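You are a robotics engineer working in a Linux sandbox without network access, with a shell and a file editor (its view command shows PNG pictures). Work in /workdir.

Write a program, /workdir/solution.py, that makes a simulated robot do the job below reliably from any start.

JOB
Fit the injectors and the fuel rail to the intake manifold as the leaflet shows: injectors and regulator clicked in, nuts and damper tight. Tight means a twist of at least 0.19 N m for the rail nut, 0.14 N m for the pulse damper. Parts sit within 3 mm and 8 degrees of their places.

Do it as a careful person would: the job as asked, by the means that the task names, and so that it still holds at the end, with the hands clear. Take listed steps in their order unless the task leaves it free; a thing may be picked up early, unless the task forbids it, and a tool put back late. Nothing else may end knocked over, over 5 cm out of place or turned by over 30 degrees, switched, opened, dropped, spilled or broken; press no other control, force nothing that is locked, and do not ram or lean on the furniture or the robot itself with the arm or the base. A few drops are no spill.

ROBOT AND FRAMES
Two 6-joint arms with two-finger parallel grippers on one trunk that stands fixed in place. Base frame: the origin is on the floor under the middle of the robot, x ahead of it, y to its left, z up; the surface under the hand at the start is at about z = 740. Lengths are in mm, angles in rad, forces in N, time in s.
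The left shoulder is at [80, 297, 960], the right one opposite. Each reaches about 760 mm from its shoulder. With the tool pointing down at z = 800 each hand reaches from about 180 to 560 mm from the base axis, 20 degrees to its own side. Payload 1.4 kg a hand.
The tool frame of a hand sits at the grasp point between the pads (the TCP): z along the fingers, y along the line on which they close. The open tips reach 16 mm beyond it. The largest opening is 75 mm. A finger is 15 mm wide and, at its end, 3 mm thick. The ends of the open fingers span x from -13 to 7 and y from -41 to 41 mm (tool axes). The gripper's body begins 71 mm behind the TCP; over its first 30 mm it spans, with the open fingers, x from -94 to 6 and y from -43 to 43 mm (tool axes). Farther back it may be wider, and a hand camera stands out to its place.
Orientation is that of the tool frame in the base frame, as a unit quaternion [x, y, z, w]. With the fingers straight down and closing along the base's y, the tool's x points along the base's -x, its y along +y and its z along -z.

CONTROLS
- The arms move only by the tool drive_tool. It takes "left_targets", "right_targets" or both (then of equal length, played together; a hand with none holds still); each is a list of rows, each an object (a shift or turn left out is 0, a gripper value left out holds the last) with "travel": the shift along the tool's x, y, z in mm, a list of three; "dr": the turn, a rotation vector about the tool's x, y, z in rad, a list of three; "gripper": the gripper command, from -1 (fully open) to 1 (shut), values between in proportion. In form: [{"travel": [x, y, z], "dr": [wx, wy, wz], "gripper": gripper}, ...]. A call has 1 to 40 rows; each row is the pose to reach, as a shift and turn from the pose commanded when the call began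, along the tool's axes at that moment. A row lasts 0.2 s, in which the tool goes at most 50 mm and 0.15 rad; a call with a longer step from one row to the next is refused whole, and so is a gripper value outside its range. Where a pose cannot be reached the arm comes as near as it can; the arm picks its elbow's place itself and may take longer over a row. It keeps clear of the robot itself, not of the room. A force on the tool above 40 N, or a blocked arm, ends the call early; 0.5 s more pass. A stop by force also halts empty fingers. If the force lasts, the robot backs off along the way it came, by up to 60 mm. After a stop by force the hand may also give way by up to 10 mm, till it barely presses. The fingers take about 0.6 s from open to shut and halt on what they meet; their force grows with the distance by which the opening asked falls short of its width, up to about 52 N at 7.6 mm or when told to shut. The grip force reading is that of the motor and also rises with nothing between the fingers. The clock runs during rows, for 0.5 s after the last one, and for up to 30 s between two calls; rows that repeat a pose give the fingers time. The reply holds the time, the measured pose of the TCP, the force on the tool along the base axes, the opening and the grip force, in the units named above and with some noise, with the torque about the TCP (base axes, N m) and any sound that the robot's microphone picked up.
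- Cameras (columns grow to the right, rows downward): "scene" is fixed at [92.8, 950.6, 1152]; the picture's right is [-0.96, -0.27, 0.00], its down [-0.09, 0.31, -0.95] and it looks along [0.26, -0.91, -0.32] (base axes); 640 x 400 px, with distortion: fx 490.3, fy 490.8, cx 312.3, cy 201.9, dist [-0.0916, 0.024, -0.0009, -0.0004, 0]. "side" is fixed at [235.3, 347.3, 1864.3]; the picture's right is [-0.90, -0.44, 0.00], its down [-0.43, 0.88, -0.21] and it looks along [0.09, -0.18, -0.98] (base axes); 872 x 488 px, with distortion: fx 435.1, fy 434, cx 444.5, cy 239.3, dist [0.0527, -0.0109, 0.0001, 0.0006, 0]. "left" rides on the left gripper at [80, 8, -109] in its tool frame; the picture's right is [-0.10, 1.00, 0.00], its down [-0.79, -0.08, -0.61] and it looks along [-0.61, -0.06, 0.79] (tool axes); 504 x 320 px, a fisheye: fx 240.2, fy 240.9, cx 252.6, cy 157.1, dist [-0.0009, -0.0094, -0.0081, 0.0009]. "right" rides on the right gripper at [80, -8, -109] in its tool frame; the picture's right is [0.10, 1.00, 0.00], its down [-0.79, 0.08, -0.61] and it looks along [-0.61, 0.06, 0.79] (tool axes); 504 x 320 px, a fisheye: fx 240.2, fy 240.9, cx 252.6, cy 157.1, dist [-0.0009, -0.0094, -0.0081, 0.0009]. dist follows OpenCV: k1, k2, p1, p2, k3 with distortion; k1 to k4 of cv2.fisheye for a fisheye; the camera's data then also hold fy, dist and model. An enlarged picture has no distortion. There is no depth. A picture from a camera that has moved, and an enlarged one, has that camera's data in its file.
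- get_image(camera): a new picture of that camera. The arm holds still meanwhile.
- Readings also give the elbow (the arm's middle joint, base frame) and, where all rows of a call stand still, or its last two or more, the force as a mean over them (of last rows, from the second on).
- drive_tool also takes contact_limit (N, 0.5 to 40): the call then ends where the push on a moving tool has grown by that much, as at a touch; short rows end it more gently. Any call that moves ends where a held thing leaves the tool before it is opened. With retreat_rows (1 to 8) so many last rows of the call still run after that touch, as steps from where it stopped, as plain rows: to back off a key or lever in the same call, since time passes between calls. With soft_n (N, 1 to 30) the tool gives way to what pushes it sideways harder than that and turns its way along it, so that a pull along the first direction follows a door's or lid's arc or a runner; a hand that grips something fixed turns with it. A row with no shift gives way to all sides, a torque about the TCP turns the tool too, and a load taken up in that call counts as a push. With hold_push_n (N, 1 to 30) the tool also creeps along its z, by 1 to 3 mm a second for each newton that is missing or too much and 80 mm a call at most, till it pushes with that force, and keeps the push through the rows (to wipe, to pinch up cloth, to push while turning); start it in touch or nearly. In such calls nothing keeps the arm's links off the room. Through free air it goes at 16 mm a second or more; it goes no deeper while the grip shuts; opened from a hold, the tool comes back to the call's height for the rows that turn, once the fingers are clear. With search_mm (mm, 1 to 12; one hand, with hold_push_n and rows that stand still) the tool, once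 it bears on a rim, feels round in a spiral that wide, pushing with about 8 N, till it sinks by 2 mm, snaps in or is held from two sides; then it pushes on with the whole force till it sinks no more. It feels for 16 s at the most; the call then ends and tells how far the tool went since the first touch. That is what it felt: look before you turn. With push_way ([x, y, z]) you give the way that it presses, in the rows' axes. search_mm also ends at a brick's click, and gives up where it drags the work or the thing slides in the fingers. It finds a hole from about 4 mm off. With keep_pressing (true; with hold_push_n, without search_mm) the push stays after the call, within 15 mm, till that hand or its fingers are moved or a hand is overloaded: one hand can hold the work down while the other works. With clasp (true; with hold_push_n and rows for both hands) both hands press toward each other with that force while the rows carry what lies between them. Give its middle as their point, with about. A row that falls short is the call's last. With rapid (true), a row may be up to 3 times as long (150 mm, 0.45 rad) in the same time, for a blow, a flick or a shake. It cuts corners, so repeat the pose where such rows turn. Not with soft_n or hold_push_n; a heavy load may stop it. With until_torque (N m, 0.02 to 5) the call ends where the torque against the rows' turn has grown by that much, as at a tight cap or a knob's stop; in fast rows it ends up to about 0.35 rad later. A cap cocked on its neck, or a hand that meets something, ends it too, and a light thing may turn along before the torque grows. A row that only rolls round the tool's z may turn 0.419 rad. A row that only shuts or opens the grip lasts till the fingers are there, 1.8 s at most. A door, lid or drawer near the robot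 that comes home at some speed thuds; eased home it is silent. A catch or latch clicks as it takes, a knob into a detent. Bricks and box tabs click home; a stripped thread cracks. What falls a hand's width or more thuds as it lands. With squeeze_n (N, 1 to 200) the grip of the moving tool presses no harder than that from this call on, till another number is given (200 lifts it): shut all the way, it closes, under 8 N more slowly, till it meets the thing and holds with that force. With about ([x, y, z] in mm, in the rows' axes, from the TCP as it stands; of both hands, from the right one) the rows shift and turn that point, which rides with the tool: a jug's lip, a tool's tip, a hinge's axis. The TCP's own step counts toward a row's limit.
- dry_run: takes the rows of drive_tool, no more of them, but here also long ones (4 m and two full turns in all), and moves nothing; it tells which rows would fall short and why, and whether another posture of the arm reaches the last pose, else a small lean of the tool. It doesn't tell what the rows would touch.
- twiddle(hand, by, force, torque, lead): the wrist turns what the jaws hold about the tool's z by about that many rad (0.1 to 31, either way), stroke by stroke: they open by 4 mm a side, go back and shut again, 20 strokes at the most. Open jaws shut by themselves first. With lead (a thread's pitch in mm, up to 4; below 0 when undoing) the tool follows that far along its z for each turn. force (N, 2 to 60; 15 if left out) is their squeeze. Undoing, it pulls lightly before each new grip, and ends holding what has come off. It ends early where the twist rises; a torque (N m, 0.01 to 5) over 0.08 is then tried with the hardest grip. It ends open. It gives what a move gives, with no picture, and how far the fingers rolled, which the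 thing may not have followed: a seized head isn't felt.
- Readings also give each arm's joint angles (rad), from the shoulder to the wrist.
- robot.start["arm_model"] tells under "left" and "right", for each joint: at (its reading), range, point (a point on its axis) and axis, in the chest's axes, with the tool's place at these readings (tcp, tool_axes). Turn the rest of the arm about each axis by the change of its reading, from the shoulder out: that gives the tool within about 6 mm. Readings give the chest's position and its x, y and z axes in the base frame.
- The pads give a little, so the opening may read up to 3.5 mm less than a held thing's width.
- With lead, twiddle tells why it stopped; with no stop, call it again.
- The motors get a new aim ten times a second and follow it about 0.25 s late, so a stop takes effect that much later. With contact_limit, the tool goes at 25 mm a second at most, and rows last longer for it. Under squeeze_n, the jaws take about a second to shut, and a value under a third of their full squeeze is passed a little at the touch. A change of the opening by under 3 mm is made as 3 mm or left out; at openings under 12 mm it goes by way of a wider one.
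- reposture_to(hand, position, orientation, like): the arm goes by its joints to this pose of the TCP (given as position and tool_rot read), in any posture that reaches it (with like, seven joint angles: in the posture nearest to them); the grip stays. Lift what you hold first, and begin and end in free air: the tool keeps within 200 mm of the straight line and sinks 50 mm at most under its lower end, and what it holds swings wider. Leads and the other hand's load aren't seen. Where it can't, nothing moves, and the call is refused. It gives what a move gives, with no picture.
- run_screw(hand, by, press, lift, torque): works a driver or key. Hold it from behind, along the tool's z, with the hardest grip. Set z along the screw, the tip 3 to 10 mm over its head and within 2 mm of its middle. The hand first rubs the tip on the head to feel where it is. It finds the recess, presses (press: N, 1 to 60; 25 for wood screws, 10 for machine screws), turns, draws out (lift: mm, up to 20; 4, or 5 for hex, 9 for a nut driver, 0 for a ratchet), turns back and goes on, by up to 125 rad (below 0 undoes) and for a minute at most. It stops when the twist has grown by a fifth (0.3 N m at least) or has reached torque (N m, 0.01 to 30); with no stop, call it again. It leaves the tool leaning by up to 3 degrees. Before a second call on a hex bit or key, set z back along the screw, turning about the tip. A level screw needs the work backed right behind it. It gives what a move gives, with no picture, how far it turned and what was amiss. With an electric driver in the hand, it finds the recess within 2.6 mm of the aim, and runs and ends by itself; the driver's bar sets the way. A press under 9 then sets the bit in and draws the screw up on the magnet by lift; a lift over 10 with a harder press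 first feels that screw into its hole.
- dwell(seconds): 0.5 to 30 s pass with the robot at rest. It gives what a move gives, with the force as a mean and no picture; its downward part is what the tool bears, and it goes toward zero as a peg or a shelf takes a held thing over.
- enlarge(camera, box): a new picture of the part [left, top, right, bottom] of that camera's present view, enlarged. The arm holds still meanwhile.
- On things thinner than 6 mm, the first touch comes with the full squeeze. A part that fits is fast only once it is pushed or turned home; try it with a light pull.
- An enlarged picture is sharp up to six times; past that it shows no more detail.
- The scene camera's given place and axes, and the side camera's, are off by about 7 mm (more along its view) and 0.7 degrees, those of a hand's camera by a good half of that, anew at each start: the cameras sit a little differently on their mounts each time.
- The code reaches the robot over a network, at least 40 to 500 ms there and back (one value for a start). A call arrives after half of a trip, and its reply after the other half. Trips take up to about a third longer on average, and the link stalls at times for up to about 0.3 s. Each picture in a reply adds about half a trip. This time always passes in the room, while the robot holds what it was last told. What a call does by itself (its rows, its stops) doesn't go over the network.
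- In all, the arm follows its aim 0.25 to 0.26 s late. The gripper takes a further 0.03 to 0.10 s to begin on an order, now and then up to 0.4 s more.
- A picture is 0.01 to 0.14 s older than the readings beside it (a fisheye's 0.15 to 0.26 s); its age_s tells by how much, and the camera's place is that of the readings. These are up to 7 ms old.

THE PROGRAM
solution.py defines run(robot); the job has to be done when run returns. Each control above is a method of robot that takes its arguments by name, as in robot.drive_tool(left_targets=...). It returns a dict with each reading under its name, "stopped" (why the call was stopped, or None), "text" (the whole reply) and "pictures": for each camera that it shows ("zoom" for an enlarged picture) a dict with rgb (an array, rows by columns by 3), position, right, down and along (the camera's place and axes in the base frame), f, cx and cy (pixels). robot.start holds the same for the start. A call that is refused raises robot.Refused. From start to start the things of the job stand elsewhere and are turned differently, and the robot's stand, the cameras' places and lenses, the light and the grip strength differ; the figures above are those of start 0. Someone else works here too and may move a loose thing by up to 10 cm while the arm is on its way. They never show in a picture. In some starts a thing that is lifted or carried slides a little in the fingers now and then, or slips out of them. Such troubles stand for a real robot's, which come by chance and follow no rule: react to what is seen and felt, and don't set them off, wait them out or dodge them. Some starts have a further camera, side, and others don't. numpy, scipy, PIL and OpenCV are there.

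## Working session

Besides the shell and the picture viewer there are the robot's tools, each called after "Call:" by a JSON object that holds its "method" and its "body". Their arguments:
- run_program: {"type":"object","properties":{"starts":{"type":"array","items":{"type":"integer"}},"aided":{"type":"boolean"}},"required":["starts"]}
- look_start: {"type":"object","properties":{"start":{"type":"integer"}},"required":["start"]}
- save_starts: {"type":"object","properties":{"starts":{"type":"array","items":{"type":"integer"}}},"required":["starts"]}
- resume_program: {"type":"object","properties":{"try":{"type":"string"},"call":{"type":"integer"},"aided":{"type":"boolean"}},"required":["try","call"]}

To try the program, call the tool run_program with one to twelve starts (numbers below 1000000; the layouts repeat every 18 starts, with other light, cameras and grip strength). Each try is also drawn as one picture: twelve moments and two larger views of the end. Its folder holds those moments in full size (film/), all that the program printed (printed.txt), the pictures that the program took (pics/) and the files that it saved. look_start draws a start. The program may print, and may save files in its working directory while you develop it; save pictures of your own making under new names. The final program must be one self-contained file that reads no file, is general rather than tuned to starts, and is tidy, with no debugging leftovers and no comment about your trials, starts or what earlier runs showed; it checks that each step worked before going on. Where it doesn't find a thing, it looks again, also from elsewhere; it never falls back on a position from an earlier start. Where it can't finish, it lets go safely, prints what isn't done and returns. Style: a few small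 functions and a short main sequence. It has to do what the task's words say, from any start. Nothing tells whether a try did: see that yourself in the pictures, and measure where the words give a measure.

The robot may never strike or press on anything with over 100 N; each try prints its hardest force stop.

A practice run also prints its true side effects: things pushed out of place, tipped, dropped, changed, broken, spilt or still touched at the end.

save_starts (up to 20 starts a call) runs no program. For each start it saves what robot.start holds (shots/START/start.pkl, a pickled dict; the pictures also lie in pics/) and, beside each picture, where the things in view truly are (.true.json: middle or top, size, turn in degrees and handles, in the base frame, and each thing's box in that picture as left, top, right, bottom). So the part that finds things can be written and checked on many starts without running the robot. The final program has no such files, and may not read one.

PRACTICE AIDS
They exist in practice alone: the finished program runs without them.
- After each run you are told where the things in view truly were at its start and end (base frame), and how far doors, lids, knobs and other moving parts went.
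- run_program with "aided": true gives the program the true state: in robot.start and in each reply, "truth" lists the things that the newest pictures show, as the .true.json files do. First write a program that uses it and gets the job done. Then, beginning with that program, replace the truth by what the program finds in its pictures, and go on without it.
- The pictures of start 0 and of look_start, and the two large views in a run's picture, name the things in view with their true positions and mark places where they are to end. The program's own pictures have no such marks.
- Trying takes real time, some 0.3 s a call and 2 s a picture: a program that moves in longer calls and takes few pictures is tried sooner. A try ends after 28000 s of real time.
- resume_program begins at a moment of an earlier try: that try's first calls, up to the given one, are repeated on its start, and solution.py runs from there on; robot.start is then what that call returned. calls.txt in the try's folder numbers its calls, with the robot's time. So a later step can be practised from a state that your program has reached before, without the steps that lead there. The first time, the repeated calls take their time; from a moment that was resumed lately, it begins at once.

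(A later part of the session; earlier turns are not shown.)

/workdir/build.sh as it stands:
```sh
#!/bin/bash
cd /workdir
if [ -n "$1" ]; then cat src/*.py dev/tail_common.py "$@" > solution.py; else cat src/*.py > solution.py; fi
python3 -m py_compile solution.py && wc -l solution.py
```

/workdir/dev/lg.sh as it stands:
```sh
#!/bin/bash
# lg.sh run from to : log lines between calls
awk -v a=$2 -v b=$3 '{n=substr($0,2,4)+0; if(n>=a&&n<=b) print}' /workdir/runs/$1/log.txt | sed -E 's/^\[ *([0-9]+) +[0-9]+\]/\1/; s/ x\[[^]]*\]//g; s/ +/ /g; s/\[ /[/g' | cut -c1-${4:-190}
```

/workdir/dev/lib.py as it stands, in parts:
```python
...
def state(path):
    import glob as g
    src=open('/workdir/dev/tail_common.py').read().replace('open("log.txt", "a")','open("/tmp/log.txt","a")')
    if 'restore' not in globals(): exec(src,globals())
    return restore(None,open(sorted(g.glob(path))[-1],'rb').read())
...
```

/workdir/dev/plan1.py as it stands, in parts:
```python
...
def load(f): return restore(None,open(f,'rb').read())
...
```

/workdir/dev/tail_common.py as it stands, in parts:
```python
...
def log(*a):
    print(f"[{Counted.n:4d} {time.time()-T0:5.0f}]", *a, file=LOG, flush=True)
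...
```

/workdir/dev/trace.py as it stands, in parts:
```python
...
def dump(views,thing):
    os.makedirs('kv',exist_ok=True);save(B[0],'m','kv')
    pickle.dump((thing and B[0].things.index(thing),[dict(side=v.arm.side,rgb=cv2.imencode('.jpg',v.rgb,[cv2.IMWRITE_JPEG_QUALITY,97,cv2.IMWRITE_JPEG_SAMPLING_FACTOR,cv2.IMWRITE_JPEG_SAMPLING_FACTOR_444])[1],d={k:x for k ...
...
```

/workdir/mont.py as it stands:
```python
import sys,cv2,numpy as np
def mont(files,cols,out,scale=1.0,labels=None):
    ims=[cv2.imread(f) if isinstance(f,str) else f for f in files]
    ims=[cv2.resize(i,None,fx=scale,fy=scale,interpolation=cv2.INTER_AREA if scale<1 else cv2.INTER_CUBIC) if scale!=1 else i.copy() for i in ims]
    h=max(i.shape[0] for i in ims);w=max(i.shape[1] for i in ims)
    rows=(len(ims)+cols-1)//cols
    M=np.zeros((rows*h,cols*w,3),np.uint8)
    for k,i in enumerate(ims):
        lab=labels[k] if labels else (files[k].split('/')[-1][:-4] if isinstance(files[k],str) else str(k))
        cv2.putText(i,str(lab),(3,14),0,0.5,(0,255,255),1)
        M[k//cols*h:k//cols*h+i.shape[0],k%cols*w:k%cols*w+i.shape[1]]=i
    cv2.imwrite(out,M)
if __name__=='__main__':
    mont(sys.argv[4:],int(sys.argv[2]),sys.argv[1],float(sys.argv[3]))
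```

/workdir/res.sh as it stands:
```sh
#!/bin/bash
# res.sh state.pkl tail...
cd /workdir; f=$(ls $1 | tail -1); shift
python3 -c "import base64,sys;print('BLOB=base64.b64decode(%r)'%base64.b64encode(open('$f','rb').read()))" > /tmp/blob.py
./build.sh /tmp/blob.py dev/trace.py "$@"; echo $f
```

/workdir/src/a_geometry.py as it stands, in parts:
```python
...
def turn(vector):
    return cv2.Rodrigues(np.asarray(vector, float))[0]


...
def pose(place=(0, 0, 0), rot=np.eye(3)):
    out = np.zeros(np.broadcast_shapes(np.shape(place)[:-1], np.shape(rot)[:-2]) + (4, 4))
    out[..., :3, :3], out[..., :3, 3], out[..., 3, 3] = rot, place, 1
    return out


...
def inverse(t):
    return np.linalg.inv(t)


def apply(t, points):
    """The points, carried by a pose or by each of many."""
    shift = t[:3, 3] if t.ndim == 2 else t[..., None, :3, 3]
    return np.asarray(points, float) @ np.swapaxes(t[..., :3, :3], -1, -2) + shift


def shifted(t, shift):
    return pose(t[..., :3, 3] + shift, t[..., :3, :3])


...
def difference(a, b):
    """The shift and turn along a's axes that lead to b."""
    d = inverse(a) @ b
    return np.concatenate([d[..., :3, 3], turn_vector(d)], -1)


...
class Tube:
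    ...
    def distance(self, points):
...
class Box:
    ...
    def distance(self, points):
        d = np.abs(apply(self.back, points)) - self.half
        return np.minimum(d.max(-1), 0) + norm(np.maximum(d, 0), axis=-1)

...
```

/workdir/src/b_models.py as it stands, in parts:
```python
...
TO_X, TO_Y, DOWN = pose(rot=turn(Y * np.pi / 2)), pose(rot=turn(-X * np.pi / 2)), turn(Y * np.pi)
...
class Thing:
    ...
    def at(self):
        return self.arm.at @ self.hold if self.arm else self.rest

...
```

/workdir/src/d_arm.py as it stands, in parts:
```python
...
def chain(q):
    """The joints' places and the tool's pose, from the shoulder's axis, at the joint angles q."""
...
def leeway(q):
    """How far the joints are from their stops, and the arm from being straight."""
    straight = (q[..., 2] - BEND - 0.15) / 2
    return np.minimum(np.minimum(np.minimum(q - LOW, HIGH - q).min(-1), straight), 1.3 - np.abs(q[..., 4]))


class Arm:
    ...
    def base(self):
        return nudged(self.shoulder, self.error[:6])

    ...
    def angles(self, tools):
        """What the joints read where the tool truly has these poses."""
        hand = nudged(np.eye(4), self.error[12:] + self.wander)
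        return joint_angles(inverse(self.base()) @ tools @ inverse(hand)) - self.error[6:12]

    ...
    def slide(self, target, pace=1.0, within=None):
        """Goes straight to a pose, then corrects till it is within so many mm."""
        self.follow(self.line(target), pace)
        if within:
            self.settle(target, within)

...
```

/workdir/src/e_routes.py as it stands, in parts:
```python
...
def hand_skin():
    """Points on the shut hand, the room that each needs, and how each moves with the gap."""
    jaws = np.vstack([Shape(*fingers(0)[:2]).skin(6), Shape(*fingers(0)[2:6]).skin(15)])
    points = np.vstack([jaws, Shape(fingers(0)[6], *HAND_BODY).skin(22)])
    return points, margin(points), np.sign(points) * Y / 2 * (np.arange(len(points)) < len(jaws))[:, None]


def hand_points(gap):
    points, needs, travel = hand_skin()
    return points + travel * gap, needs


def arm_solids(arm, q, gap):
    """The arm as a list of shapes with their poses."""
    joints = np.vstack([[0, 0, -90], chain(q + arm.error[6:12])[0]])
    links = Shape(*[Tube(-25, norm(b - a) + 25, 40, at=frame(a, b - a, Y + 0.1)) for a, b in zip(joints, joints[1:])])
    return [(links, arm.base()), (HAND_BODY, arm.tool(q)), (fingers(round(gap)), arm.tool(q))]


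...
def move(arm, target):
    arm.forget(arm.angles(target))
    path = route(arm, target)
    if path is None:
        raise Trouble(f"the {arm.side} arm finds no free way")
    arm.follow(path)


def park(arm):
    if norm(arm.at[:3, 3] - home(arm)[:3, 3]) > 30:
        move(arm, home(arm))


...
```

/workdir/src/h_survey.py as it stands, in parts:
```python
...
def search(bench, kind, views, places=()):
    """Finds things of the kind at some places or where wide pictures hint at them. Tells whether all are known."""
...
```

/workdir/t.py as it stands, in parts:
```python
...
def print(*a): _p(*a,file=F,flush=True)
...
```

```bash
cd /workdir; cut -c1-200 runs/041_start9/log.txt | head; cat > /tmp/an.py <<'EOF'
import pickle,sys,numpy as np
np.set_printoptions(suppress=True,precision=1,linewidth=170,floatmode='fixed')
rec=pickle.load(open(sys.argv[1],'rb'))
for key in dict.fromkeys((r[0],r[1]) for r in rec):
    a=np.array([r[2:] for r in rec if (r[0],r[1])==key])
    if key[1] in('repeat','null'): print(key,a[0,0],*a[:,1]);continue
    print(key,'start sd',a[:,0].std(0),*[f'| mean {(a[:,k]-a[:,0]).mean(0)} sd {(a[:,k]-a[:,0]).std(0)} abs {a[:,k].std(0)}' for k in range(1,a.shape[1])])
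EOF
python3 /tmp/an.py runs/041_start9/rec.pkl
```

```text
[   2     1] t.6 [ 0.79  0.95  0.8   0.79 -0.06 -0.09] 0.20336259259371753
[   7     3]     push4  r F [-0.3 -0.7 -0.2] gap 75.0 [ -7.  133.9 147.4]
[   8     4]     push4  r F [-2.1 -2.6  0.2] gap 75.0 [ -7.1 134.  139.8]
[  39    13]     push4  r F [3.1 2.8 1.4] gap 75.0 [ -7.7 133.  145.1]
[  40    14]     push4  r F [1.7 2.2 1.4] gap 75.0 [ -7.7 133.3 137.7]
[  68    24]     push4  r F [-4.3 -4.5 -1.6] gap 75.0 [ -7.6 134.1 146.4]
[  69    24]     push4  r F [3.7 3.6 1.9] gap 75.0 [ -7.1 134.2 140.1]
[  96    33]     push4  r F [2.9 2.5 0.3] gap 75.0 [ -7.8 133.7 146.6]
[  97    33]     push4  r F [2.3 2.3 0.6] gap 75.0 [ -7.3 133.2 138.4]
[ 122    42]     push4  r F [2.3 2.  1.2] gap 75.0 [ -7.6 133.3 149. ]
('t.6', 'creep') start sd [0.8 0.6 0.9] | mean [-0.3  0.2 -8.4] sd [0.7 0.3 1.0] abs [0.5 0.3 1.5] | mean [ -0.3   0.2 -16.2] sd [0.7 0.4 0.8] abs [0.7 0.4 1.0]
('t.6', 'rows') start sd [0.5 0.5 1.0] | mean [-0.6 -0.1 -3.7] sd [0.5 0.4 1.0] abs [1.0 0.3 1.6] | mean [-0.5  0.1 -6.2] sd [0.7 0.2 1.0] abs [0.8 0.5 1.4]
('t.6', 'slow') start sd [0.4 0.4 0.5] | mean [ 0.1 -0.2 -2.8] sd [0.5 0.3 0.5] abs [0.6 0.2 0.7] | mean [ 0.2 -0.1 -5.4] sd [0.3 0.3 0.5] abs [0.4 0.3 0.6]
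('t.6', 'fast') start sd [1.0 0.5 1.3] | mean [-0.4  0.2 -3.1] sd [0.5 0.6 0.8] abs [1.0 0.2 1.2] | mean [-0.8 -0.0 -6.8] sd [0.4 0.4 0.6] abs [0.8 0.5 1.4]
('t.6', 'repeat') [-0.4  0.1 -1.0] [-1.3  0.4 -0.8] [-1.8  0.6 -1.7] [-1.6  0.4 -1.3] [-1.9  0.2 -2.8] [-2.2 -0.1 -1.9] [-2.7  0.3 -3.0]
('t.6', 'null') [-0.4  0.1 -1.0] [-2.7  0.3 -3.0] [-2.8  0.2 -2.9] [-2.8  0.2 -2.9] [-2.8  0.2 -2.9] [-2.8  0.2 -2.9] [-2.8  0.2 -2.8]
('t.0', 'creep') start sd [0.7 0.2 0.5] | mean [-0.1  0.1 -4.3] sd [0.3 0.3 0.5] abs [1.0 0.3 0.5] | mean [-0.2  0.2 -9.4] sd [0.4 0.4 0.7] abs [0.8 0.3 0.9]
('t.0', 'rows') start sd [0.4 0.2 0.3] | mean [-0.3 -0.1 -2.6] sd [0.5 0.4 0.5] abs [0.5 0.3 0.6] | mean [-0.1 -0.4 -5.4] sd [0.3 0.2 0.5] abs [0.4 0.3 0.7]
('t.0', 'slow') start sd [0.4 0.3 0.1] | mean [-0.2 -0.2 -2.4] sd [0.5 0.4 0.8] abs [0.7 0.4 0.7] | mean [ 0.2 -0.3 -5.0] sd [0.2 0.3 0.4] abs [0.4 0.4 0.3]
('t.0', 'fast') start sd [0.7 0.3 0.4] | mean [-0.4  0.2 -2.8] sd [0.6 0.3 0.6] abs [0.8 0.3 1.0] | mean [-0.2  0.0 -5.6] sd [0.7 0.3 0.8] abs [0.6 0.4 1.0]
('t.0', 'repeat') [0.6 0.8 0.4] [0.1 0.7 0.8] [0.3 0.6 0.8] [1.1 0.8 1.5] [0.8 0.9 1.2] [-0.1  1.0  0.6] [0.2 1.4 0.9]
('t.0', 'null') [0.6 0.8 0.4] [0.3 1.3 0.9] [0.3 1.3 0.9] [0.5 1.4 1.0] [0.6 1.3 0.9] [0.6 1.3 0.9] [0.6 1.3 0.9]
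('t.9', 'creep') start sd [0.4 0.3 0.4] | mean [-0.3  0.0 -7.0] sd [0.6 0.3 1.1] abs [0.5 0.5 0.8] | mean [ -0.3   0.0 -15.0] sd [0.7 0.3 1.5] abs [0.7 0.4 1.2]
('t.9', 'rows') start sd [0.6 0.4 1.2] | mean [ 0.1  0.2 -1.9] sd [0.3 0.6 1.0] abs [0.5 0.5 0.6] | mean [ 0.0  0.1 -5.0] sd [0.5 0.5 1.3] abs [0.7 0.4 1.4]
('t.9', 'slow') start sd [0.6 0.2 1.0] | mean [-0.7 -0.1 -3.3] sd [0.5 0.2 0.7] abs [0.5 0.4 1.0] | mean [-0.6 -0.1 -6.2] sd [0.8 0.4 2.0] abs [0.7 0.3 2.0]
('t.9', 'fast') start sd [0.4 0.4 0.4] | mean [ 0.3 -0.0 -1.9] sd [0.6 0.5 0.9] abs [0.8 0.3 1.0] | mean [ 0.0 -0.2 -4.8] sd [0.4 0.3 0.5] abs [0.6 0.4 0.7]
('t.9', 'repeat') [ 0.4 -0.7  0.2] [-0.0 -0.9  1.6] [-0.3 -0.8  0.4] [-0.6 -0.8  1.1] [ 0.7 -0.4  2.8] [-0.0 -0.7  0.7] [-0.2 -0.4  0.3]
('t.9', 'null') [ 0.4 -0.7  0.2] [-0.2 -0.4  0.2] [-0.2 -0.4  0.2] [-0.3 -0.5  0.2] [-0.3 -0.5  0.2] [-0.3 -0.5  0.2] [-0.3 -0.5  0.2]
```

```bash
cd /workdir && awk '/FITTED nut/{n++} n>=2' runs/036_start1/log.txt | sed -E 's/^\[ *([0-9]+) +[0-9]+\]/\1/; s/ +/ /g; s/\[ /[/g' | cut -c1-200 | head -48; for s in 0 6 7 9; do grep -B3 "FITTED regulator" runs/036_start$s/log.txt | grep -E "measure|seated" | sed -E 's/ +/ /g' | cut -c1-200; done
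```

```text
1659 FITTED nut 3158s
1660 grip right regulator h35 t1.80 [0.6 -410.6 22.6] z[0.43 -0.87 -0.23] x[0.9 0.45 -0.01]
1665 look right regulator 0.73 moved [4.2 2.6 -3.1] [4.7 -408. 19.5] z[0.43 -0.87 -0.23] x[0.89 0.45 -0.01]
1672 look right regulator 0.71 moved [-0.5 -0.7 0.5] [4.3 -408.7 20. ] z[0.43 -0.87 -0.23] x[0.9 0.45 -0.01]
1678 gripped r F [3.6 -3.4 2.7] gap 26.5 [19.5 -438.8 11.8]
1681 hold right 0.65 [1.2 -0.6 -1.1 -0.2 -1.5 -2.1] gap 26.5
1685 hold right 0.67 [-0.1 0.1 -0.1 0.2 0.1 -4. ] gap 26.5
1685 grip left regulator h23 t2.40 [-122.3 63.7 309.7] z[0.52 -0.62 -0.58] x[0.85 0.45 0.28]
1690 look left regulator 0.72 moved [-1.5 0.5 -2.2] [-123.8 64.3 307.4] z[0.52 -0.63 -0.58] x[0.85 0.44 0.28]
1694 look left regulator 0.72 moved [-0. 0.2 0.3] [-123.9 64.5 307.6] z[0.52 -0.63 -0.58] x[0.85 0.45 0.28]
1700 gripped l F [-0.8 0.4 -0.6] gap 34.5 [-112.3 48.3 294.1]
1705 hold left 0.72 [-0.6 0. -0.8 0.2 0.4 -0.1] gap 34.5
1709 hold left 0.75 [-0.5 -0.2 -0.2 0.2 -0.4 0. ] gap 34.5
1709 grip right regulator h35 t0.30 [-219.6 157.8 314.9] z[-0.05 -0.96 0.27] x[-0.61 -0.19 -0.77]
1713 look right regulator 0.43 moved [5.7 3.5 7.1] [-215.4 161.6 322.8] z[-0.04 -0.96 0.27] x[-0.44 -0.23 -0.87]
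1717 look right regulator 0.58 moved [-0.8 -0.8 0. ] [-215.7 160.7 322.6] z[-0.04 -0.96 0.28] x[-0.48 -0.22 -0.85]
1720 gripped r F [-0.1 -0.7 -0.2] gap 26.2 [-216.2 127.1 332.6]
1725 hold right 0.56 [1.3 -1.6 0.2 -1.1 -1. -7.6] gap 26.2
1734 measure 0.59 1.2s r[-0.3 1.4 1.1] l[-1.8 4.1 -1.9] hold[-0.1 -0.1 0.7 0.5 1.4 2.4] [-0.8 -158.9 160.5] z[-0. -0.02 1. ] x[0.04 -1. -0.02]
1745 measure 0.59 1.2s r[-0.1 -0.4 0.1] l[0.8 1.1 -0.4] hold[-0.2 -0.3 -0. -0.3 0.3 1.9] [2.3 -159.6 152.4] z[0. -0.01 1. ] x[0.03 -1. -0.01]
1756 measure 0.58 1.2s r[0.1 -0.9 -0.2] l[0.8 0.3 0.1] hold[0.3 0.2 -0.1 0.1 -0.4 2.5] [0.1 -160.4 149. ] z[0. 0.01 1. ] x[0.04 -1. 0.01]
1757 push4 r F [1. -0.4 5.4] gap 26.2 load [-0.7 -160.7 138.8] z[-0. 0. 1.] x[0.04 -1. 0. ]
1758 press9 False r F [-1.7 0. 3.6] gap 26.2 load [-0.6 -160.5 139. ] z[-0. 0. 1.] x[0.04 -1. 0. ]
1759 push3 r F [-3.9 -0.5 3.8] gap 26.2 load [-0.5 -161.2 138.6] z[-0. 0. 1.] x[0.04 -1. 0. ]
1760 !! drive_tool None {} ['heard: snap']
1760 press23 True r F [-6.7 -1.1 1.6] gap 26.2 load [-0.5 -159.4 137.3] z[0. 0. 1.] x[0.04 -1. 0. ]
1770 measure 0.57 4.5s r[-0.5 1.8 0.2] l[-1. -0.3 -0.2] [-0.1 -159.9 138.8] z[0. 0. 1.] x[0.01 -1. 0. ]
1770 seated True 2 true [523.0, -267.0, 902.0] -105.0 0
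1770 FITTED regulator 3341s
1772 grip right damper h20 t0.75 [-9.9 -343.5 28. ] z[0.01 0.02 1. ] x[-1. -0.05 0.01]
1776 look right damper 0.68 moved [0.9 2.9 -1.8] [-9. -340.5 26.2] z[0. 0.01 1. ] x[-1. -0.06 0. ]
1781 look right damper 0.71 moved [-0.6 -1.3 -0.1] [-9.6 -341.8 26.1] z[0. 0.01 1. ] x[-1. -0.06 0. ]
1785 gripped r F [0. -0.2 0.1] gap 30.2 [-10.1 -341.4 45.6]
1788 hold right 0.64 [-0.9 -0.2 0.4 -0.2 0.3 0. ] gap 30.2
1796 measure 0.65 0.9s r[0.4 0.3 -2.1] l[1.6 0.3 2.2] hold[-1. 0.1 -0.2 0.1 0.3 0.1] [1.2 161.9 159. ] z[-0. 0. 1.] x[-0.26 -0.97 -0. ]
1807 measure 0.66 0.9s r[0.3 0.6 0.6] l[-0.1 -0.1 -0. ] hold[0.2 0.1 -0. 0.1 -0.2 0. ] [3.8 162. 159.2] z[0. -0. 1.] x[-0.25 -0.97 -0. ]
1818 measure 0.65 0.9s r[0.1 -1.2 -0.1] l[-0.1 -0.1 -0.1] hold[0. 0.2 -0.1 0.5 -0.2 0.1] [2.7 160.4 153. ] z[-0. 0.01 1. ] x[-0.26 -0.97 0.01]
1829 measure 0.65 0.8s r[-1. 0.8 0.3] l[-0.2 0.2 0.3] hold[-0.3 -0. -0.1 -0.1 0. -0. ] [0.6 161.3 151.8] z[0.01 0. 1. ] x[-0.26 -0.97 0. ]
1831 push4 r F [2.4 0.3 8.1] gap 30.2 load [-1.1 160.7 143. ] z[0.01 -0. 1. ] x[-0.25 -0.97 -0. ]
1832 swing 1.05 False [-1.1 161. 163.1] Mz 0.09 gap 30.2 z 143.1 true [526.0, 60.0, 900.0] -84.0 0
1836 strokes left 0.22 ('t0.45', array([-6.28, -7.33]))
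1836 strokes right -0.11 ('t0.75', array([-4.97, -6.02]))
1842 measure 0.66 0.6s l[1.7 -0.6 -1.5] [0.9 160.6 144.7] z[-0.01 0. 1. ] x[-0.96 -0.27 -0.01]
1845 swing 1.05 False [-0.1 160.8 164.1] Mz 0.09 gap 30.5 z 145.4 true [526.0, 60.0, 899.0] -143.0 0
1850 swing 1.05 False [-0.5 160.8 165.3] Mz 0.06 gap 30.5 z 145.2 true [526.0, 60.0, 899.0] 157.0 0
1855 swing 1.05 False [-0.1 160.1 167.2] Mz 0.11 gap 30.0 z 145.0 true [526.0, 60.0, 899.0] 98.0 0
1860 swing 1.05 False [0.3 160.5 166.7] Mz 0.09 gap 30.2 z 144.8 true [526.0, 60.0, 899.0] 38.0 0
1865 swing 1.05 False [0.1 161.1 165.6] Mz 0.08 gap 30.5 z 144.6 true [526.0, 60.0, 899.0] -21.0 0
[1420 5496] measure 0.61 1.5s l[-2.3 -1.3 1.7] r[-0. 0.3 0. ] [ 1. -160.5 139.1] z[ 0.01 -0.01 1. ] x[ 0.01 -1. -0.01]
[1420 5496] seated True 2 true [425.0, -167.0, 902.0] -89.0 0
[1625 5727] measure 0.64 1.0s l[-0.5 0.1 -0.4] r[-0.1 0.1 0. ] [ 1.6 -160.6 138.1] z[ 0.01 -0.01 1. ] x[ 0.04 -1. -0.01]
[1625 5727] seated True 2 true [475.0, -218.0, 902.0] -88.0 0
[1501 5491] measure 0.65 1.7s l[-1.6 -2.4 0.3] r[ 0. -0.1 0.3] [ 0.5 -160.3 139.3] z[0. 0. 1.] x[ 0.01 -1. 0. ]
[1501 5491] seated True 2 true [475.0, -117.0, 902.0] -88.0 0
[2006 6170] measure 0.61 1.0s l[-0.5 2.1 0.6] r[-0.3 0.1 -0. ] [ -0.5 -160.1 139.8] z[0.01 0. 1. ] x[ 0.02 -1. 0. ]
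[2006 6171] seated True 2 true [475.0, -217.0, 902.0] -87.0 0
```

```bash
cd /workdir && ls runs/036_start1/ov | awk '$0>="1713" && $0<"1772"' | tr '\n' ' '; python3 -c "
from mont import mont
import glob
f=sorted(glob.glob('runs/036_start1/ov/17*'));f=[x for x in f if x.split('/')[-1][:4] in('1713','1717','1725','1756','1770')]
print(f);mont('/tmp/m.png',4,0.6,*f) if 0 else None
"; python3 mont.py /tmp/m.png 4 0.7 runs/036_start1/ov/{1713,1717,1725,1756,1770}*
```

```text
1713_look.jpg 1717_look.jpg 1725_hold0.jpg 1734_m1.jpg 1734_m3.jpg 1745_m1.jpg 1745_m3.jpg 1756_m1.jpg 1756_m3.jpg 1770_m1.jpg 1770_m3.jpg ['runs/036_start1/ov/1713_look.jpg', 'runs/036_start1/ov/1717_look.jpg', 'runs/036_start1/ov/1725_hold0.jpg', 'runs/036_start1/ov/1756_m1.jpg', 'runs/036_start1/ov/1756_m3.jpg', 'runs/036_start1/ov/1770_m1.jpg', 'runs/036_start1/ov/1770_m3.jpg']
```

View /tmp/m.png

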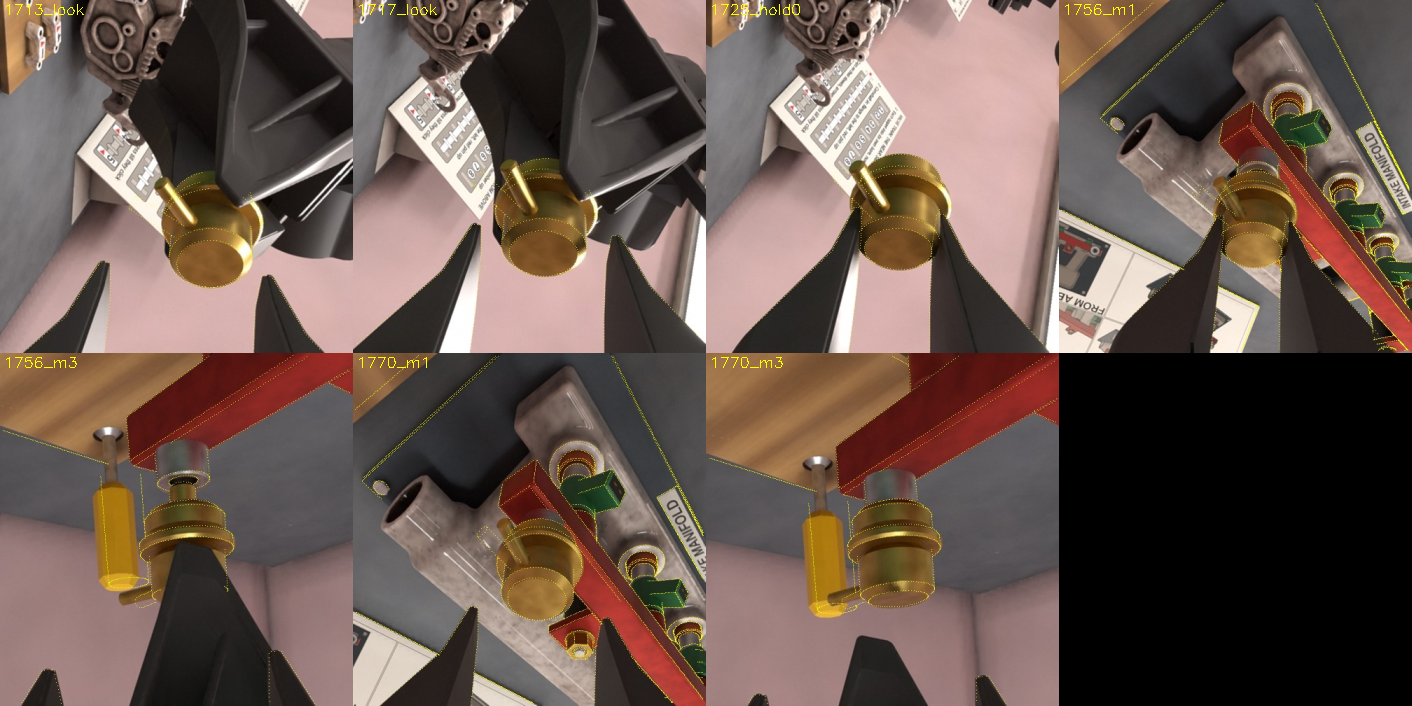

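```bash
cd /workdir && cat > dev/h2.py <<'EOF'
def body(b):
    L,R=b.arms;rb=L.robot
    def txt(r): return [l for l in r['text'].split('\n') if not l.startswith(('left_','right_','chest','time'))]
    def rooms(a,t):
        o=a.other;q=a.angles(t);out=[]
        h,nd=hand_points(round(a.gap));n=(hand_skin()[2][:,1]!=0)
        j=apply(a.base(),chain(q+a.error[6:12])[0]);links=np.vstack([np.linspace(j[0],j[1],12),np.linspace(j[1],j[2],5)])
        for P,r in ((apply(t,h[n]),0),(apply(t,h[~n]),0),(links,40)):
            out+=[s.distance(apply(inverse(at),P)).min()-r for s,at in arm_solids(o,o.q,o.gap)]
        return np.array(out)
    R.slide(shifted(R.at,Y*10));log(txt(R.reply));R.slide(shifted(R.at,-Y*10));log(txt(R.reply))
    rng=np.random.default_rng(0);rec=[]
    for phase in range(2):
        if phase: park(L);R.slide(shifted(R.at,Z*80));move(R,pose([380,-10,1000],turn(X*1.1)@DOWN))
        n=0
        while n<150:
            t=pose(R.at[:3,3]+rng.normal(0,90,3)+[-20,60,40],turn(rng.normal(0,.6,3))@DOWN)
            if leeway(L.angles(t))<.1: continue
            rm=rooms(L,t)
            if not 3<rm.min()<90: continue
            n+=1;s=difference(L.read,L.shoulder@chain(L.angles(t))[1])
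            r=rb.dry_run(left_targets=[dict(travel=s[:3].tolist(),dr=s[3:].tolist())])
            rec.append((rm,r['text']))
    pickle.dump(rec,open('rec.pkl','wb'))
EOF
./res.sh 'runs/036_start11/st/0636*' dev/h2.py
```

```text
2194 solution.py
runs/036_start11/st/0636_lined.pkl
```

Call:
{"method": "resume_program", "body": {"try": "runs/036_start11", "call": 636, "aided": true}}

```text
start 11: the program ran to its end; ended at 1277 s after 306 calls; force stops 0; side effects: fr injector0 is still touched; picture: runs/042_start11/film.png
truly, at the start (base frame, mm): injector seal middle [407.0, 454.0, 772.0], turned -80.0 degrees; injector seal middle [436.0, 426.0, 772.0], turned -80.0 degrees; injector seal middle [417.0, 391.0, 772.0], turned -80.0 degrees; injector seal middle [446.0, 363.0, 772.0], turned -80.0 degrees; rail spacer middle [435.0, -149.0, 783.0], turned -100.0 degrees; rail spacer middle [426.0, -199.0, 783.0], turned -100.0 degrees; fuel rail middle [315.0, 68.0, 777.0], turned -81.0 degrees; fuel injector middle [279.0, 322.0, 749.0], turned 11.0 degrees; fuel injector middle [295.0, 507.0, 749.0], turned 14.0 degrees; fuel injector middle [415.0, 551.0, 749.0], turned 88.0 degrees; fuel injector middle [659.0, 480.0, 749.0], turned 111.0 degrees; rail nut middle [494.0, -159.0, 771.0], turned -100.0 degrees; rail nut middle [485.0, -209.0, 771.0], turned -100.0 degrees; pressure regulator middle [642.0, -197.0, 758.0], turned 19.0 degrees; pulse damper middle [449.0, -246.0, 781.0], turned -100.0 degrees; yellow nut driver middle [563.0, -259.0, 808.0], turned -100.0 degrees
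truly, at the end (base frame, mm): injector seal middle [425.0, -32.0, 789.0], turned -165.0 degrees; injector seal middle [425.0, 232.0, 789.0], turned -113.0 degrees; injector seal middle [426.0, 144.0, 789.0], turned -147.0 degrees; injector seal middle [421.0, 56.0, 794.0], turned 65.0 degrees; rail spacer middle [435.0, -149.0, 783.0], turned -100.0 degrees; rail spacer middle [426.0, -199.0, 783.0], turned -100.0 degrees; fuel rail middle [315.0, 68.0, 777.0], turned -81.0 degrees; fuel injector middle [405.0, 28.0, 986.0], turned 116.0 degrees; fuel injector middle [416.0, -32.0, 816.0], turned -90.0 degrees; fuel injector middle [415.0, 551.0, 749.0], turned 88.0 degrees; fuel injector middle [659.0, 480.0, 749.0], turned 111.0 degrees; rail nut middle [494.0, -159.0, 771.0], turned -100.0 degrees; rail nut middle [485.0, -209.0, 771.0], turned -100.0 degrees; pressure regulator middle [642.0, -197.0, 758.0], turned 19.0 degrees; pulse damper middle [449.0, -246.0, 781.0], turned -100.0 degrees; rail rest middle [292.0, 70.0, 754.0], turned -76.0 degrees
```

```bash
cd /workdir; cut -c1-300 runs/042_start11/log.txt; python3 -c "
import pickle,numpy as np,re
np.set_printoptions(suppress=True,precision=0,linewidth=170)
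rec=pickle.load(open('runs/042_start11/rec.pkl','rb'))
ok=np.array([r for r,t in rec if 'every row' in t]);bad=np.array([r for r,t in rec if 'other arm' in t and 'it does with' in t or 'other arm' in t and 'no clear' in t])
print(len(rec),len(ok),len(bad));print(set(re.sub(r'[-\d.]+','#',t)[:230] for r,t in rec))
print('fingers-(links,body,fingers) body-(...) links-(...)');print('ok min',ok.min(0))
for r in sorted(bad,key=lambda r:-r.min())[:25]: print(r)
print('ok');
for r in sorted(ok,key=lambda r:r.min())[:12]: print(r)
"
```

```text
[ 637     1] ['right hand out of reach, approached as far as the arm can: row 1 (row 1: the arm would meet the other arm; short by 10.0 mm and 0.0 rad)', "right joints allow a turn about the tool's z of: [0.0, -0.175]"]
[ 638     1] ["right joints allow a turn about the tool's z of: [0.349, 0.0]"]
300 208 39
{'every row is in reach', 'left hand would fall short: row # (row #: the arm would meet the other arm; short by # mm and # rad; another posture of the arm reaches the last pose)', 'left hand would fall short: row # (row #: the arm would meet the other arm; short by # mm and # rad; no clear posture reaches the last pose from here; it does with the tool turned by [#, #, #] rad about the base axes)', 'left hand would fall short: row # (row #: the arm would meet the other arm; short by # mm and # rad; no clear posture reaches the last pose from here)', "left hand would fall short: row # (row #: the arm would meet the robot's body; short by # mm and # rad; no clear posture reaches the last pose from here; it does with the tool turned by [#, #, #] rad about the base axes)", 'left hand would fall short: row # (row #: joint # at its end (# is at the shoulder); short by # mm and # rad; another posture of the arm reaches the last pose)', "left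 hand would fall short: row # (row #: the arm would meet the robot's body; short by # mm and # rad; no clear posture reaches the last pose from here)"}
fingers-(links,body,fingers) body-(...) links-(...)
ok min [31. 12.  8. 17.  5.  3. 50.  8.  8.]
[198. 146.  82. 119. 100.  58.  85.  94.  67.]
[184. 158. 132.  70.  80.  67.  67.  77.  50.]
[ 52.  63.  90.  41.  57. 118.  48. 112. 206.]
[ 45.  47.  48.  40.  41.  65.  64.  89. 171.]
[ 39.  47. 117.  65.  81. 142. 143. 188. 251.]
[233. 195. 158. 114.  88.  53.  55.  63.  33.]
[135.  96.  67.  60.  65.  41.  52.  62.  33.]
[80. 62. 43. 46. 52. 32. 37. 44. 85.]
[ 36.  41.  35.  30.  42.  62.  57. 103. 167.]
[129. 105.  82.  30.  39.  29.  44.  54.  62.]
[64. 50. 33. 44. 42. 28. 47. 57. 73.]
[121.  82.  38.  92.  63.  27.  52.  58.  26.]
[86. 66. 47. 31. 33. 33. 24. 35. 58.]
[ 26.  36.  39.  22.  19.  59.  81.  97. 161.]
[ 27.  22.  18.  43.  42.  46.  95. 129. 141.]
[98. 79. 60. 26. 24. 21. 17. 23. 64.]
[ 78.  17.  28.  28.  27.  28.  98. 110.  68.]
[134.  91.  49.  41.  46.  30.  27.  33.  17.]
[105.  67.  35.  41.  36.  17.  20.  26.  35.]
[ 19.  15.  24.  40.  47.  48. 118. 126. 132.]
[177. 134.  24. 160. 119.  15.  57.  59.  42.]
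[ 34.  28.  14.  20.  23.  30.  64.  66. 104.]
[133.  89.  35.  83.  20.  33.  79.  13.  62.]
[174. 130.  25. 146.  75.  20.  17.  16.  13.]
[108.  61.  32.  60.  42.  12.  45.  55.  33.]
ok
[125.  89.  28.  94.  57.   3. 130.  91.  26.]
[146. 110.   9. 133.  87.   4. 127.  95.  63.]
[156. 123.  17. 141. 105.   5. 137.  98.  46.]
[120.  79.  35.  39.   5.  29.  80.  87.  61.]
[111.  73.   8.  98.  64.   7. 137. 107.  67.]
[102.  80.  59.  50.   7.  57.  99.  56.  84.]
[ 31.  25.  40.  31.   7.  44.  95.  40. 115.]
[208. 168.  82. 121.  83.  32. 116.  79.   8.]
[161. 125.  24.  79.  32.   8. 130.  81.  28.]
[ 86.  60.  46.  70.  22.  45.  57.   8. 106.]
[104.  70.  10. 100.  65.   9. 151. 114.  82.]
[149. 113.  27.  91.  55.  11. 124.  85.  35.]
```

```bash
cd /workdir && for s in 0 1; do grep -B12 -A6 "TROUBLE" runs/036_start$s/log.txt | sed -E 's/^\[ *([0-9]+) +[0-9]+\]/\1/; s/ x\[[^]]*\]//g; s/ +/ /g; s/\[ /[/g' | grep -E "grip|look|FORCE|TROUBLE|LOOK|inspect|--" | cut -c1-170; echo ====; done; dev/lg.sh 036_start14 0 9999 | grep -B8 -A3 TROUBLE | cut -c1-170
```

```text
600 grip left injector h27 t2.10 [-60.1 111.9 9.8] z[0.13 -0.99 0.01]
604 look left injector 0.60 moved [-1.4 1.9 -0.3] [-61.2 113.8 9.2] z[0.13 -0.99 0.01]
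609 look left injector 0.57 moved [0.2 1.5 1.3] [-61.3 115.3 10.9] z[0.13 -0.99 0. ]
611 FORCE l F [-0.8 7.4 20.1] gap 30.5 [-57.3 90.4 12.6]
612 FORCE l F [-1.9 9.8 24.4] gap 30.5 [-57.6 90.1 12.1]
612 TROUBLE the left arm was stopped on its way <follow <follow_ <settle <slide <grip <pick_up <fetch <fit_part <carry_out
618 grip right injector h27 t1.50 [-61.3 115.3 10.9] z[0.13 -0.99 0. ]
623 look right injector 0.56 moved [-0.8 -3.2 -2.5] [-62. 112.3 8.9] z[0.13 -0.99 -0. ]
630 look right injector 0.57 moved [0.1 -1.1 0.3] [-61.8 111.2 9.3] z[0.13 -0.99 -0.01]
634 FORCE r F [0.8 2.8 12.7] gap 29.7 [-57.8 83.8 10.1]
636 gripped r F [-0.8 -1.8 8.5] gap 15.7 [-54.2 85. 8.6]
--
947 look right rail 0.67 moved [0.3 0.4 1.3] [-128.3 37.7 13.7] z[0.01 0. 1. ]
955 look right rail 0.67 moved [1.2 -0.8 -0.2] [-126.8 37. 13.4] z[-0. -0. 1.]
960 gripped r F [-0.1 0.4 0.5] gap 19.7 [-126.5 37.5 37.6]
999 grip right nut h11 t0.15 [-45.8 -263.3 26.1] z[-0.01 -0. 1. ]
1004 look right nut 0.07 moved [0. 0. 0.] [-45.8 -263.3 26.1] z[-0.01 -0. 1. ]
1004 TROUBLE the nut is not where it was <look <grip <pick_up <fetch <fit_part <carry_out
1008 LOOK_FOR nut [366.09 -259.16 771.08]
1015 inspect nut [509. -426. 745.] 0.04 [102.9 -434.4 10. ] z[0. -0. -1.]
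1018 inspect nut [430. -299. 771.] 0.65 [25.4 -302.3 27.3] z[0.01 0.01 1. ]
1018 grip right nut h11 t0.15 [25.4 -302.3 27.3] z[0.01 0.01 1. ]
1022 look right nut 0.77 moved [0.8 1.2 -2. ] [26.3 -301. 25.3] z[0. -0. 1.]
--
1155 grip right nut h10 t0.60 [-57. -312.1 26.4] z[-0.01 -0. 1. ]
1159 look right nut 0.71 moved [-0.7 0.1 0.3] [-57.8 -312. 26.6] z[-0. -0.01 1. ]
1163 look right nut 0.36 moved [0. 0. 0.] [-57.8 -312. 26.6] z[-0. -0.01 1. ]
1163 TROUBLE the nut is not where it was <look <grip <pick_up <fetch <fit_part <carry_out
1167 LOOK_FOR nut [354.14 -307.92 771.64]
1174 inspect nut [444. -381. 772.] 0.07 [38.8 -387. 37.2] z[0. 0. -1.]
1177 inspect nut [347. -308. 772.] 0.68 [-59.6 -312.1 27.5] z[0.01 0. 1. ]
1177 grip right nut h10 t0.60 [-59.6 -312.1 27.5] z[0.01 0. 1. ]
1181 look right nut 0.78 moved [1.3 -1.9 -1.4] [-58.3 -314. 26.1] z[0. 0.01 1. ]
====
558 grip left injector h27 t1.20 [151.9 376.8 12.8] z[-0.49 0.87 0. ]
562 look left injector 0.53 moved [-1.7 1.6 -1.6] [150.4 378.5 11.3] z[-0.5 0.87 0.01]
569 look left injector 0.54 moved [0.3 -0.1 0.9] [150.6 378.3 12.4] z[-0.5 0.87 0. ]
571 FORCE l F [-11.4 -0.2 11.9] gap 30.8 [134.8 402.3 14.3]
572 FORCE l F [-9.6 -1.2 16.8] gap 30.8 [134.9 404.4 13.9]
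573 FORCE l F [-10.1 -0.4 20. ] gap 30.8 [134.7 402.5 13.4]
574 FORCE l F [-16.8 -0.8 20.6] gap 30.8 [135.1 404. 12.8]
574 TROUBLE the left arm was stopped on its way <follow <follow_ <settle <slide <grip <pick_up <fetch <fit_part <carry_out
578 grip left injector h72 t0.90 [151.5 230.6 8.7] z[-0.81 -0.56 0.19]
583 look left injector 0.60 moved [-3.8 0. -4.2] [147.5 230.8 4.5] z[-0.8 -0.57 0.19]
586 look left injector 0.62 moved [1.4 3. -0.1] [148.7 234. 4.1] z[-0.8 -0.57 0.19]
589 FORCE l F [-5.1 3. 12.1] gap 25.0 [90.8 192.4 18.8]
590 FORCE l F [-9.7 3.1 12.5] gap 25.0 [90.8 192.3 18.5]
====
453 PRESS_FLAT left
457 push3 l F [-0.6 1.1 5.6] gap 12.9 [0.8 -46.6 63.4]
458 press9 False l F [1.5 -0.5 2.4] gap 12.9 [1.3 -47.4 63.1]
468 measure 0.65 1.7s l[-0.1 0.1 -0.2] r[0.6 0.1 -0. ] [-0.2 -43.5 42.5] z[-0. -0. 1.]
468 seated True 1 true [475.0, -44.0, 789.0] -91.0 0
468 FITTED seal 780s
469 grip left seal h13 t0.75 [-67.2 317.6 26.1] z[0.01 -0. 1. ]
473 look left seal 0.06 moved [0. 0. 0.] [-67.2 317.6 26.1] z[0.01 -0. 1. ]
473 TROUBLE the seal is not where it was <look <grip <pick_up <fetch <fit_part <carry_out
477 recovered [423.41 319.9 772.62]
477 LOOK_FOR seal [423.41 319.9 772.62]
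484 inspect seal [414. 270. 773.] 0.77 [-72.3 263.9 25.6] z[0.01 -0. 1. ]
```

```bash
cd /workdir && cat runs/036_start{0,1,6,7,9,11}/log.txt | grep " look " | sed -E 's/^\[ *([0-9]+) +[0-9]+\]/\1/; s/ +/ /g; s/\[ /[/g' | python3 -c "
import sys,re,numpy as np,collections
np.set_printoptions(suppress=True,precision=1,linewidth=170)
D=collections.defaultdict(list);k=0
for l in sys.stdin:
    m=re.search(r'look (\w+) (\w+) (\S+) moved \[(.*?)\] \[(.*?)\]',l)
    D[m[2],float(m[5].split()[2])>150].append([float(m[3]),*map(float,m[4].split()),float(m[5].split()[2])])
for k,v in D.items():
    v=np.array(v);print(k,len(v),'q',(v[:,0]*100).min(),np.median(v[:,0]*100),'moved rms',np.sqrt((v[:,1:4]**2).mean(0)),'max',np.abs(v[:,1:4]).max(0),'z',np.percentile(v[:,4],[0,25,50,75,100]))
"
```

```text
('seal', False) 48 q 70.0 73.0 moved rms [0.8 1.2 0.7] max [2.6 3.5 2.4] z [24.6 25.7 26.1 26.7 27.7]
('injector', False) 51 q 10.0 56.00000000000001 moved rms [1.3 1.4 1.4] max [3.8 3.2 4.2] z [ 3.9  8.9 10.3 11.3 18.1]
('injector', True) 64 q 43.0 63.0 moved rms [1.3 2.  2. ] max [3.8 9.9 6.1] z [183.2 234.8 242.7 284.4 332.6]
('spacer', False) 20 q 71.0 73.5 moved rms [1.5 1.5 0.8] max [3.6 4.4 2.2] z [24.9 25.5 26.2 27.1 28.2]
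('rail', False) 10 q 63.0 67.5 moved rms [1.6 1.5 3.6] max [ 4.1  3.1 11. ] z [-10.1  11.7  12.3  12.6  13.7]
('nut', False) 23 q 7.000000000000001 76.0 moved rms [1.4 1.4 1.2] max [4.1 2.7 2.8] z [23.9 25.1 25.9 26.8 28.5]
('regulator', False) 10 q 37.0 65.5 moved rms [2.4 2.2 1.8] max [5.8 5.  3.2] z [19.3 19.6 20.  22.1 22.4]
('regulator', True) 12 q 43.0 66.0 moved rms [2.2 2.1 2.3] max [5.7 4.4 7.1] z [201.4 216.1 230.1 307.4 322.8]
('damper', False) 10 q 63.0 68.5 moved rms [1.9 2.1 1.2] max [4.8 4.2 2.1] z [25.2 26.1 26.4 27.6 28.1]
```

```bash
cd /workdir && python3 mont.py /tmp/m.png 4 0.7 runs/036_start0/ov/{0604,0609,0630,1163}* runs/036_start1/ov/{0562,0569,0583,0586}*; python3 - <<'EOF'
import sys;sys.path.insert(0,'dev')
from lib import *
for r in ('runs/036_start0/st/0612*','runs/036_start1/st/0574*'):
    b=state(r);a=b.arms[0];h,nd=hand_points(round(a.gap));P=apply(a.at,h)
    print(r,a.q,'table',(P[:,2]-740).min(),[(t.kind.name,t.shape.distance(apply(inverse(t.at),P)).min().round(1),h[t.shape.distance(apply(inverse(t.at),P)).argmin()].round()) for t in b.things if t.shape.distance(apply(inverse(t.at),P)).min()<25], a.force,a.moment)
EOF
```

```text
runs/036_start0/st/0612* [-0.47  0.51  2.14  0.15  0.52  0.83] table 4.242002810557324 [('manifold', np.float64(0.7), array([ 5., 18., 16.])), ('rail', np.float64(3.3), array([ 11., -28., -35.])), ('rail rest', np.float64(23.2), array([ 10., -24., -22.])), ('seal', np.float64(14.5), array([ 12.,  44., -63.])), ('injector', np.float64(7.4), array([ -5., -18.,  15.]))] [-1.9  9.8 24.4] [ 0.38 -0.24  0.18]
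runs/036_start1/st/0574* [-0.03  1.11  1.14  0.34  0.1   1.11] table -1.4818163183822435 [('seal board', np.float64(18.4), array([ 13., -35., -52.])), ('injector', np.float64(4.2), array([  9., -22., -12.]))] [-16.8  -0.8  20.6] [-0.01  0.33 -0.03]
```

View /tmp/m.png

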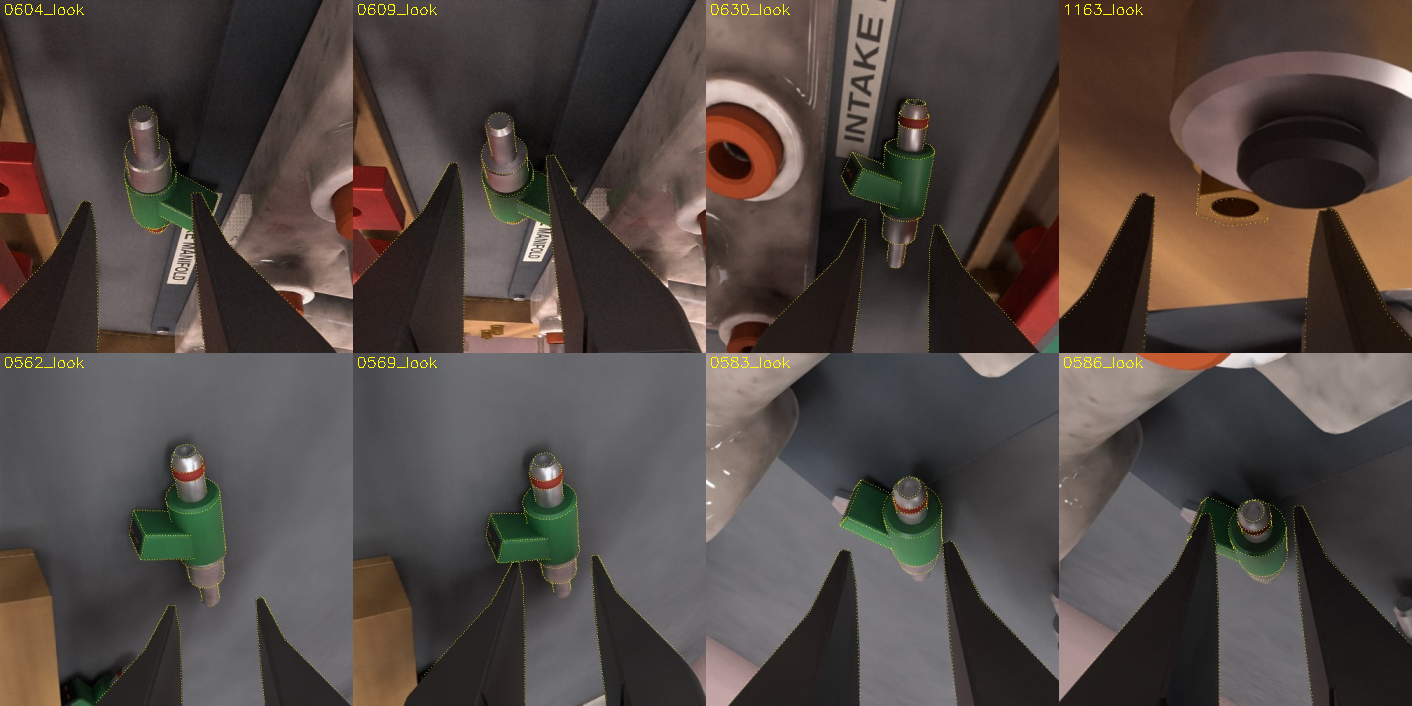

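```bash
cd /workdir && ls shots | tr '\n' ' '; python3 - <<'EOF'
import json,glob,collections
for s in range(18):
    d={}
    for f in glob.glob(f'shots/{s}/pics/*.true.json')+glob.glob(f'shots/{s}/*.true.json'):
        j=json.load(open(f));j=j if isinstance(j,list) else j.get('things',j)
        for t in j:
            c=t.get('centre') or t.get('top') or t.get('middle');d[t['name'],tuple(c)]=t
    known=('injector seal','rail spacer','rail nut','fuel injector','fuel rail','pressure regulator','pulse damper','yellow nut driver','rail rest')
    print(s,[(n,[round(x) for x in c],[round(x) for x in t.get('size',[])]) for (n,c),t in d.items() if n not in known and not 'board' in n and 'manifold' not in n])
EOF
```

```text
0 1 10 11 12 13 14 15 16 17 2 3 4 5 6 7 8 9 0 []
1 []
2 []
3 []
4 []
5 []
6 []
7 []
8 []
9 []
10 [('number three inlet cap', [483, 460, 762], [14, 51, 20])]
11 []
12 []
13 [('number three inlet cap', [483, 510, 762], [14, 51, 20])]
14 []
15 []
16 []
17 []
```

```bash
cd /workdir; ls shots/10 shots/10/pics; grep -l "inlet cap" shots/*/pics/*.true.json; python3 - <<'EOF'
import json,glob
for f in glob.glob('shots/1[03]/pics/*.true.json'):
    j=json.load(open(f));j=j if isinstance(j,list) else j.get('things',j)
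    for t in j:
        if 'cap' in t['name']: print(f,t)
EOF
python3 mont.py /tmp/m.png 2 1.0 shots/10/pics/000_left.png shots/13/pics/000_left.png shots/10/pics/000_scene.png shots/9/pics/000_scene.png
```

```text
shots/10:
pics
start.pkl

shots/10/pics:
000_left.json
000_left.png
000_left.true.json
000_right.json
000_right.png
000_right.true.json
000_scene.json
000_scene.png
000_scene.true.json
000_side.json
000_side.png
000_side.true.json
shots/10/pics/000_left.true.json
shots/10/pics/000_right.true.json
shots/10/pics/000_scene.true.json
shots/10/pics/000_side.true.json
shots/13/pics/000_left.true.json
shots/13/pics/000_right.true.json
shots/13/pics/000_scene.true.json
shots/13/pics/000_side.true.json
shots/13/pics/000_side.true.json {'name': 'number three inlet cap', 'centre': [483.0, 510.0, 762.0], 'size': [14.0, 51.0, 20.0], 'yaw': -90.0, 'tilt': 0, 'foot_top_z': [752.0, 772.0], 'box': [319, 61, 341, 82]}
shots/13/pics/000_scene.true.json {'name': 'number three inlet cap', 'centre': [483.0, 510.0, 762.0], 'size': [14.0, 51.0, 20.0], 'yaw': -90.0, 'tilt': 0, 'foot_top_z': [752.0, 772.0], 'box': [161, 308, 183, 325]}
shots/13/pics/000_right.true.json {'name': 'number three inlet cap', 'centre': [483.0, 510.0, 762.0], 'size': [14.0, 51.0, 20.0], 'yaw': -90.0, 'tilt': 0, 'foot_top_z': [752.0, 772.0], 'box': [510, 166, 516, 179]}
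shots/13/pics/000_left.true.json {'name': 'number three inlet cap', 'centre': [483.0, 510.0, 762.0], 'size': [14.0, 51.0, 20.0], 'yaw': -90.0, 'tilt': 0, 'foot_top_z': [752.0, 772.0], 'box': [288, 157, 296, 182]}
shots/10/pics/000_side.true.json {'name': 'number three inlet cap', 'centre': [483.0, 460.0, 762.0], 'size': [14.0, 51.0, 20.0], 'yaw': -90.0, 'tilt': 0, 'foot_top_z': [752.0, 772.0], 'box': [294, 77, 315, 98]}
shots/10/pics/000_scene.true.json {'name': 'number three inlet cap', 'centre': [483.0, 460.0, 762.0], 'size': [14.0, 51.0, 20.0], 'yaw': -90.0, 'tilt': 0, 'foot_top_z': [752.0, 772.0], 'box': [348, 347, 376, 367]}
shots/10/pics/000_right.true.json {'name': 'number three inlet cap', 'centre': [483.0, 460.0, 762.0], 'size': [14.0, 51.0, 20.0], 'yaw': -90.0, 'tilt': 0, 'foot_top_z': [752.0, 772.0], 'box': [482, 174, 492, 189]}
shots/10/pics/000_left.true.json {'name': 'number three inlet cap', 'centre': [483.0, 460.0, 762.0], 'size': [14.0, 51.0, 20.0], 'yaw': -90.0, 'tilt': 0, 'foot_top_z': [752.0, 772.0], 'box': [250, 152, 259, 176]}
```

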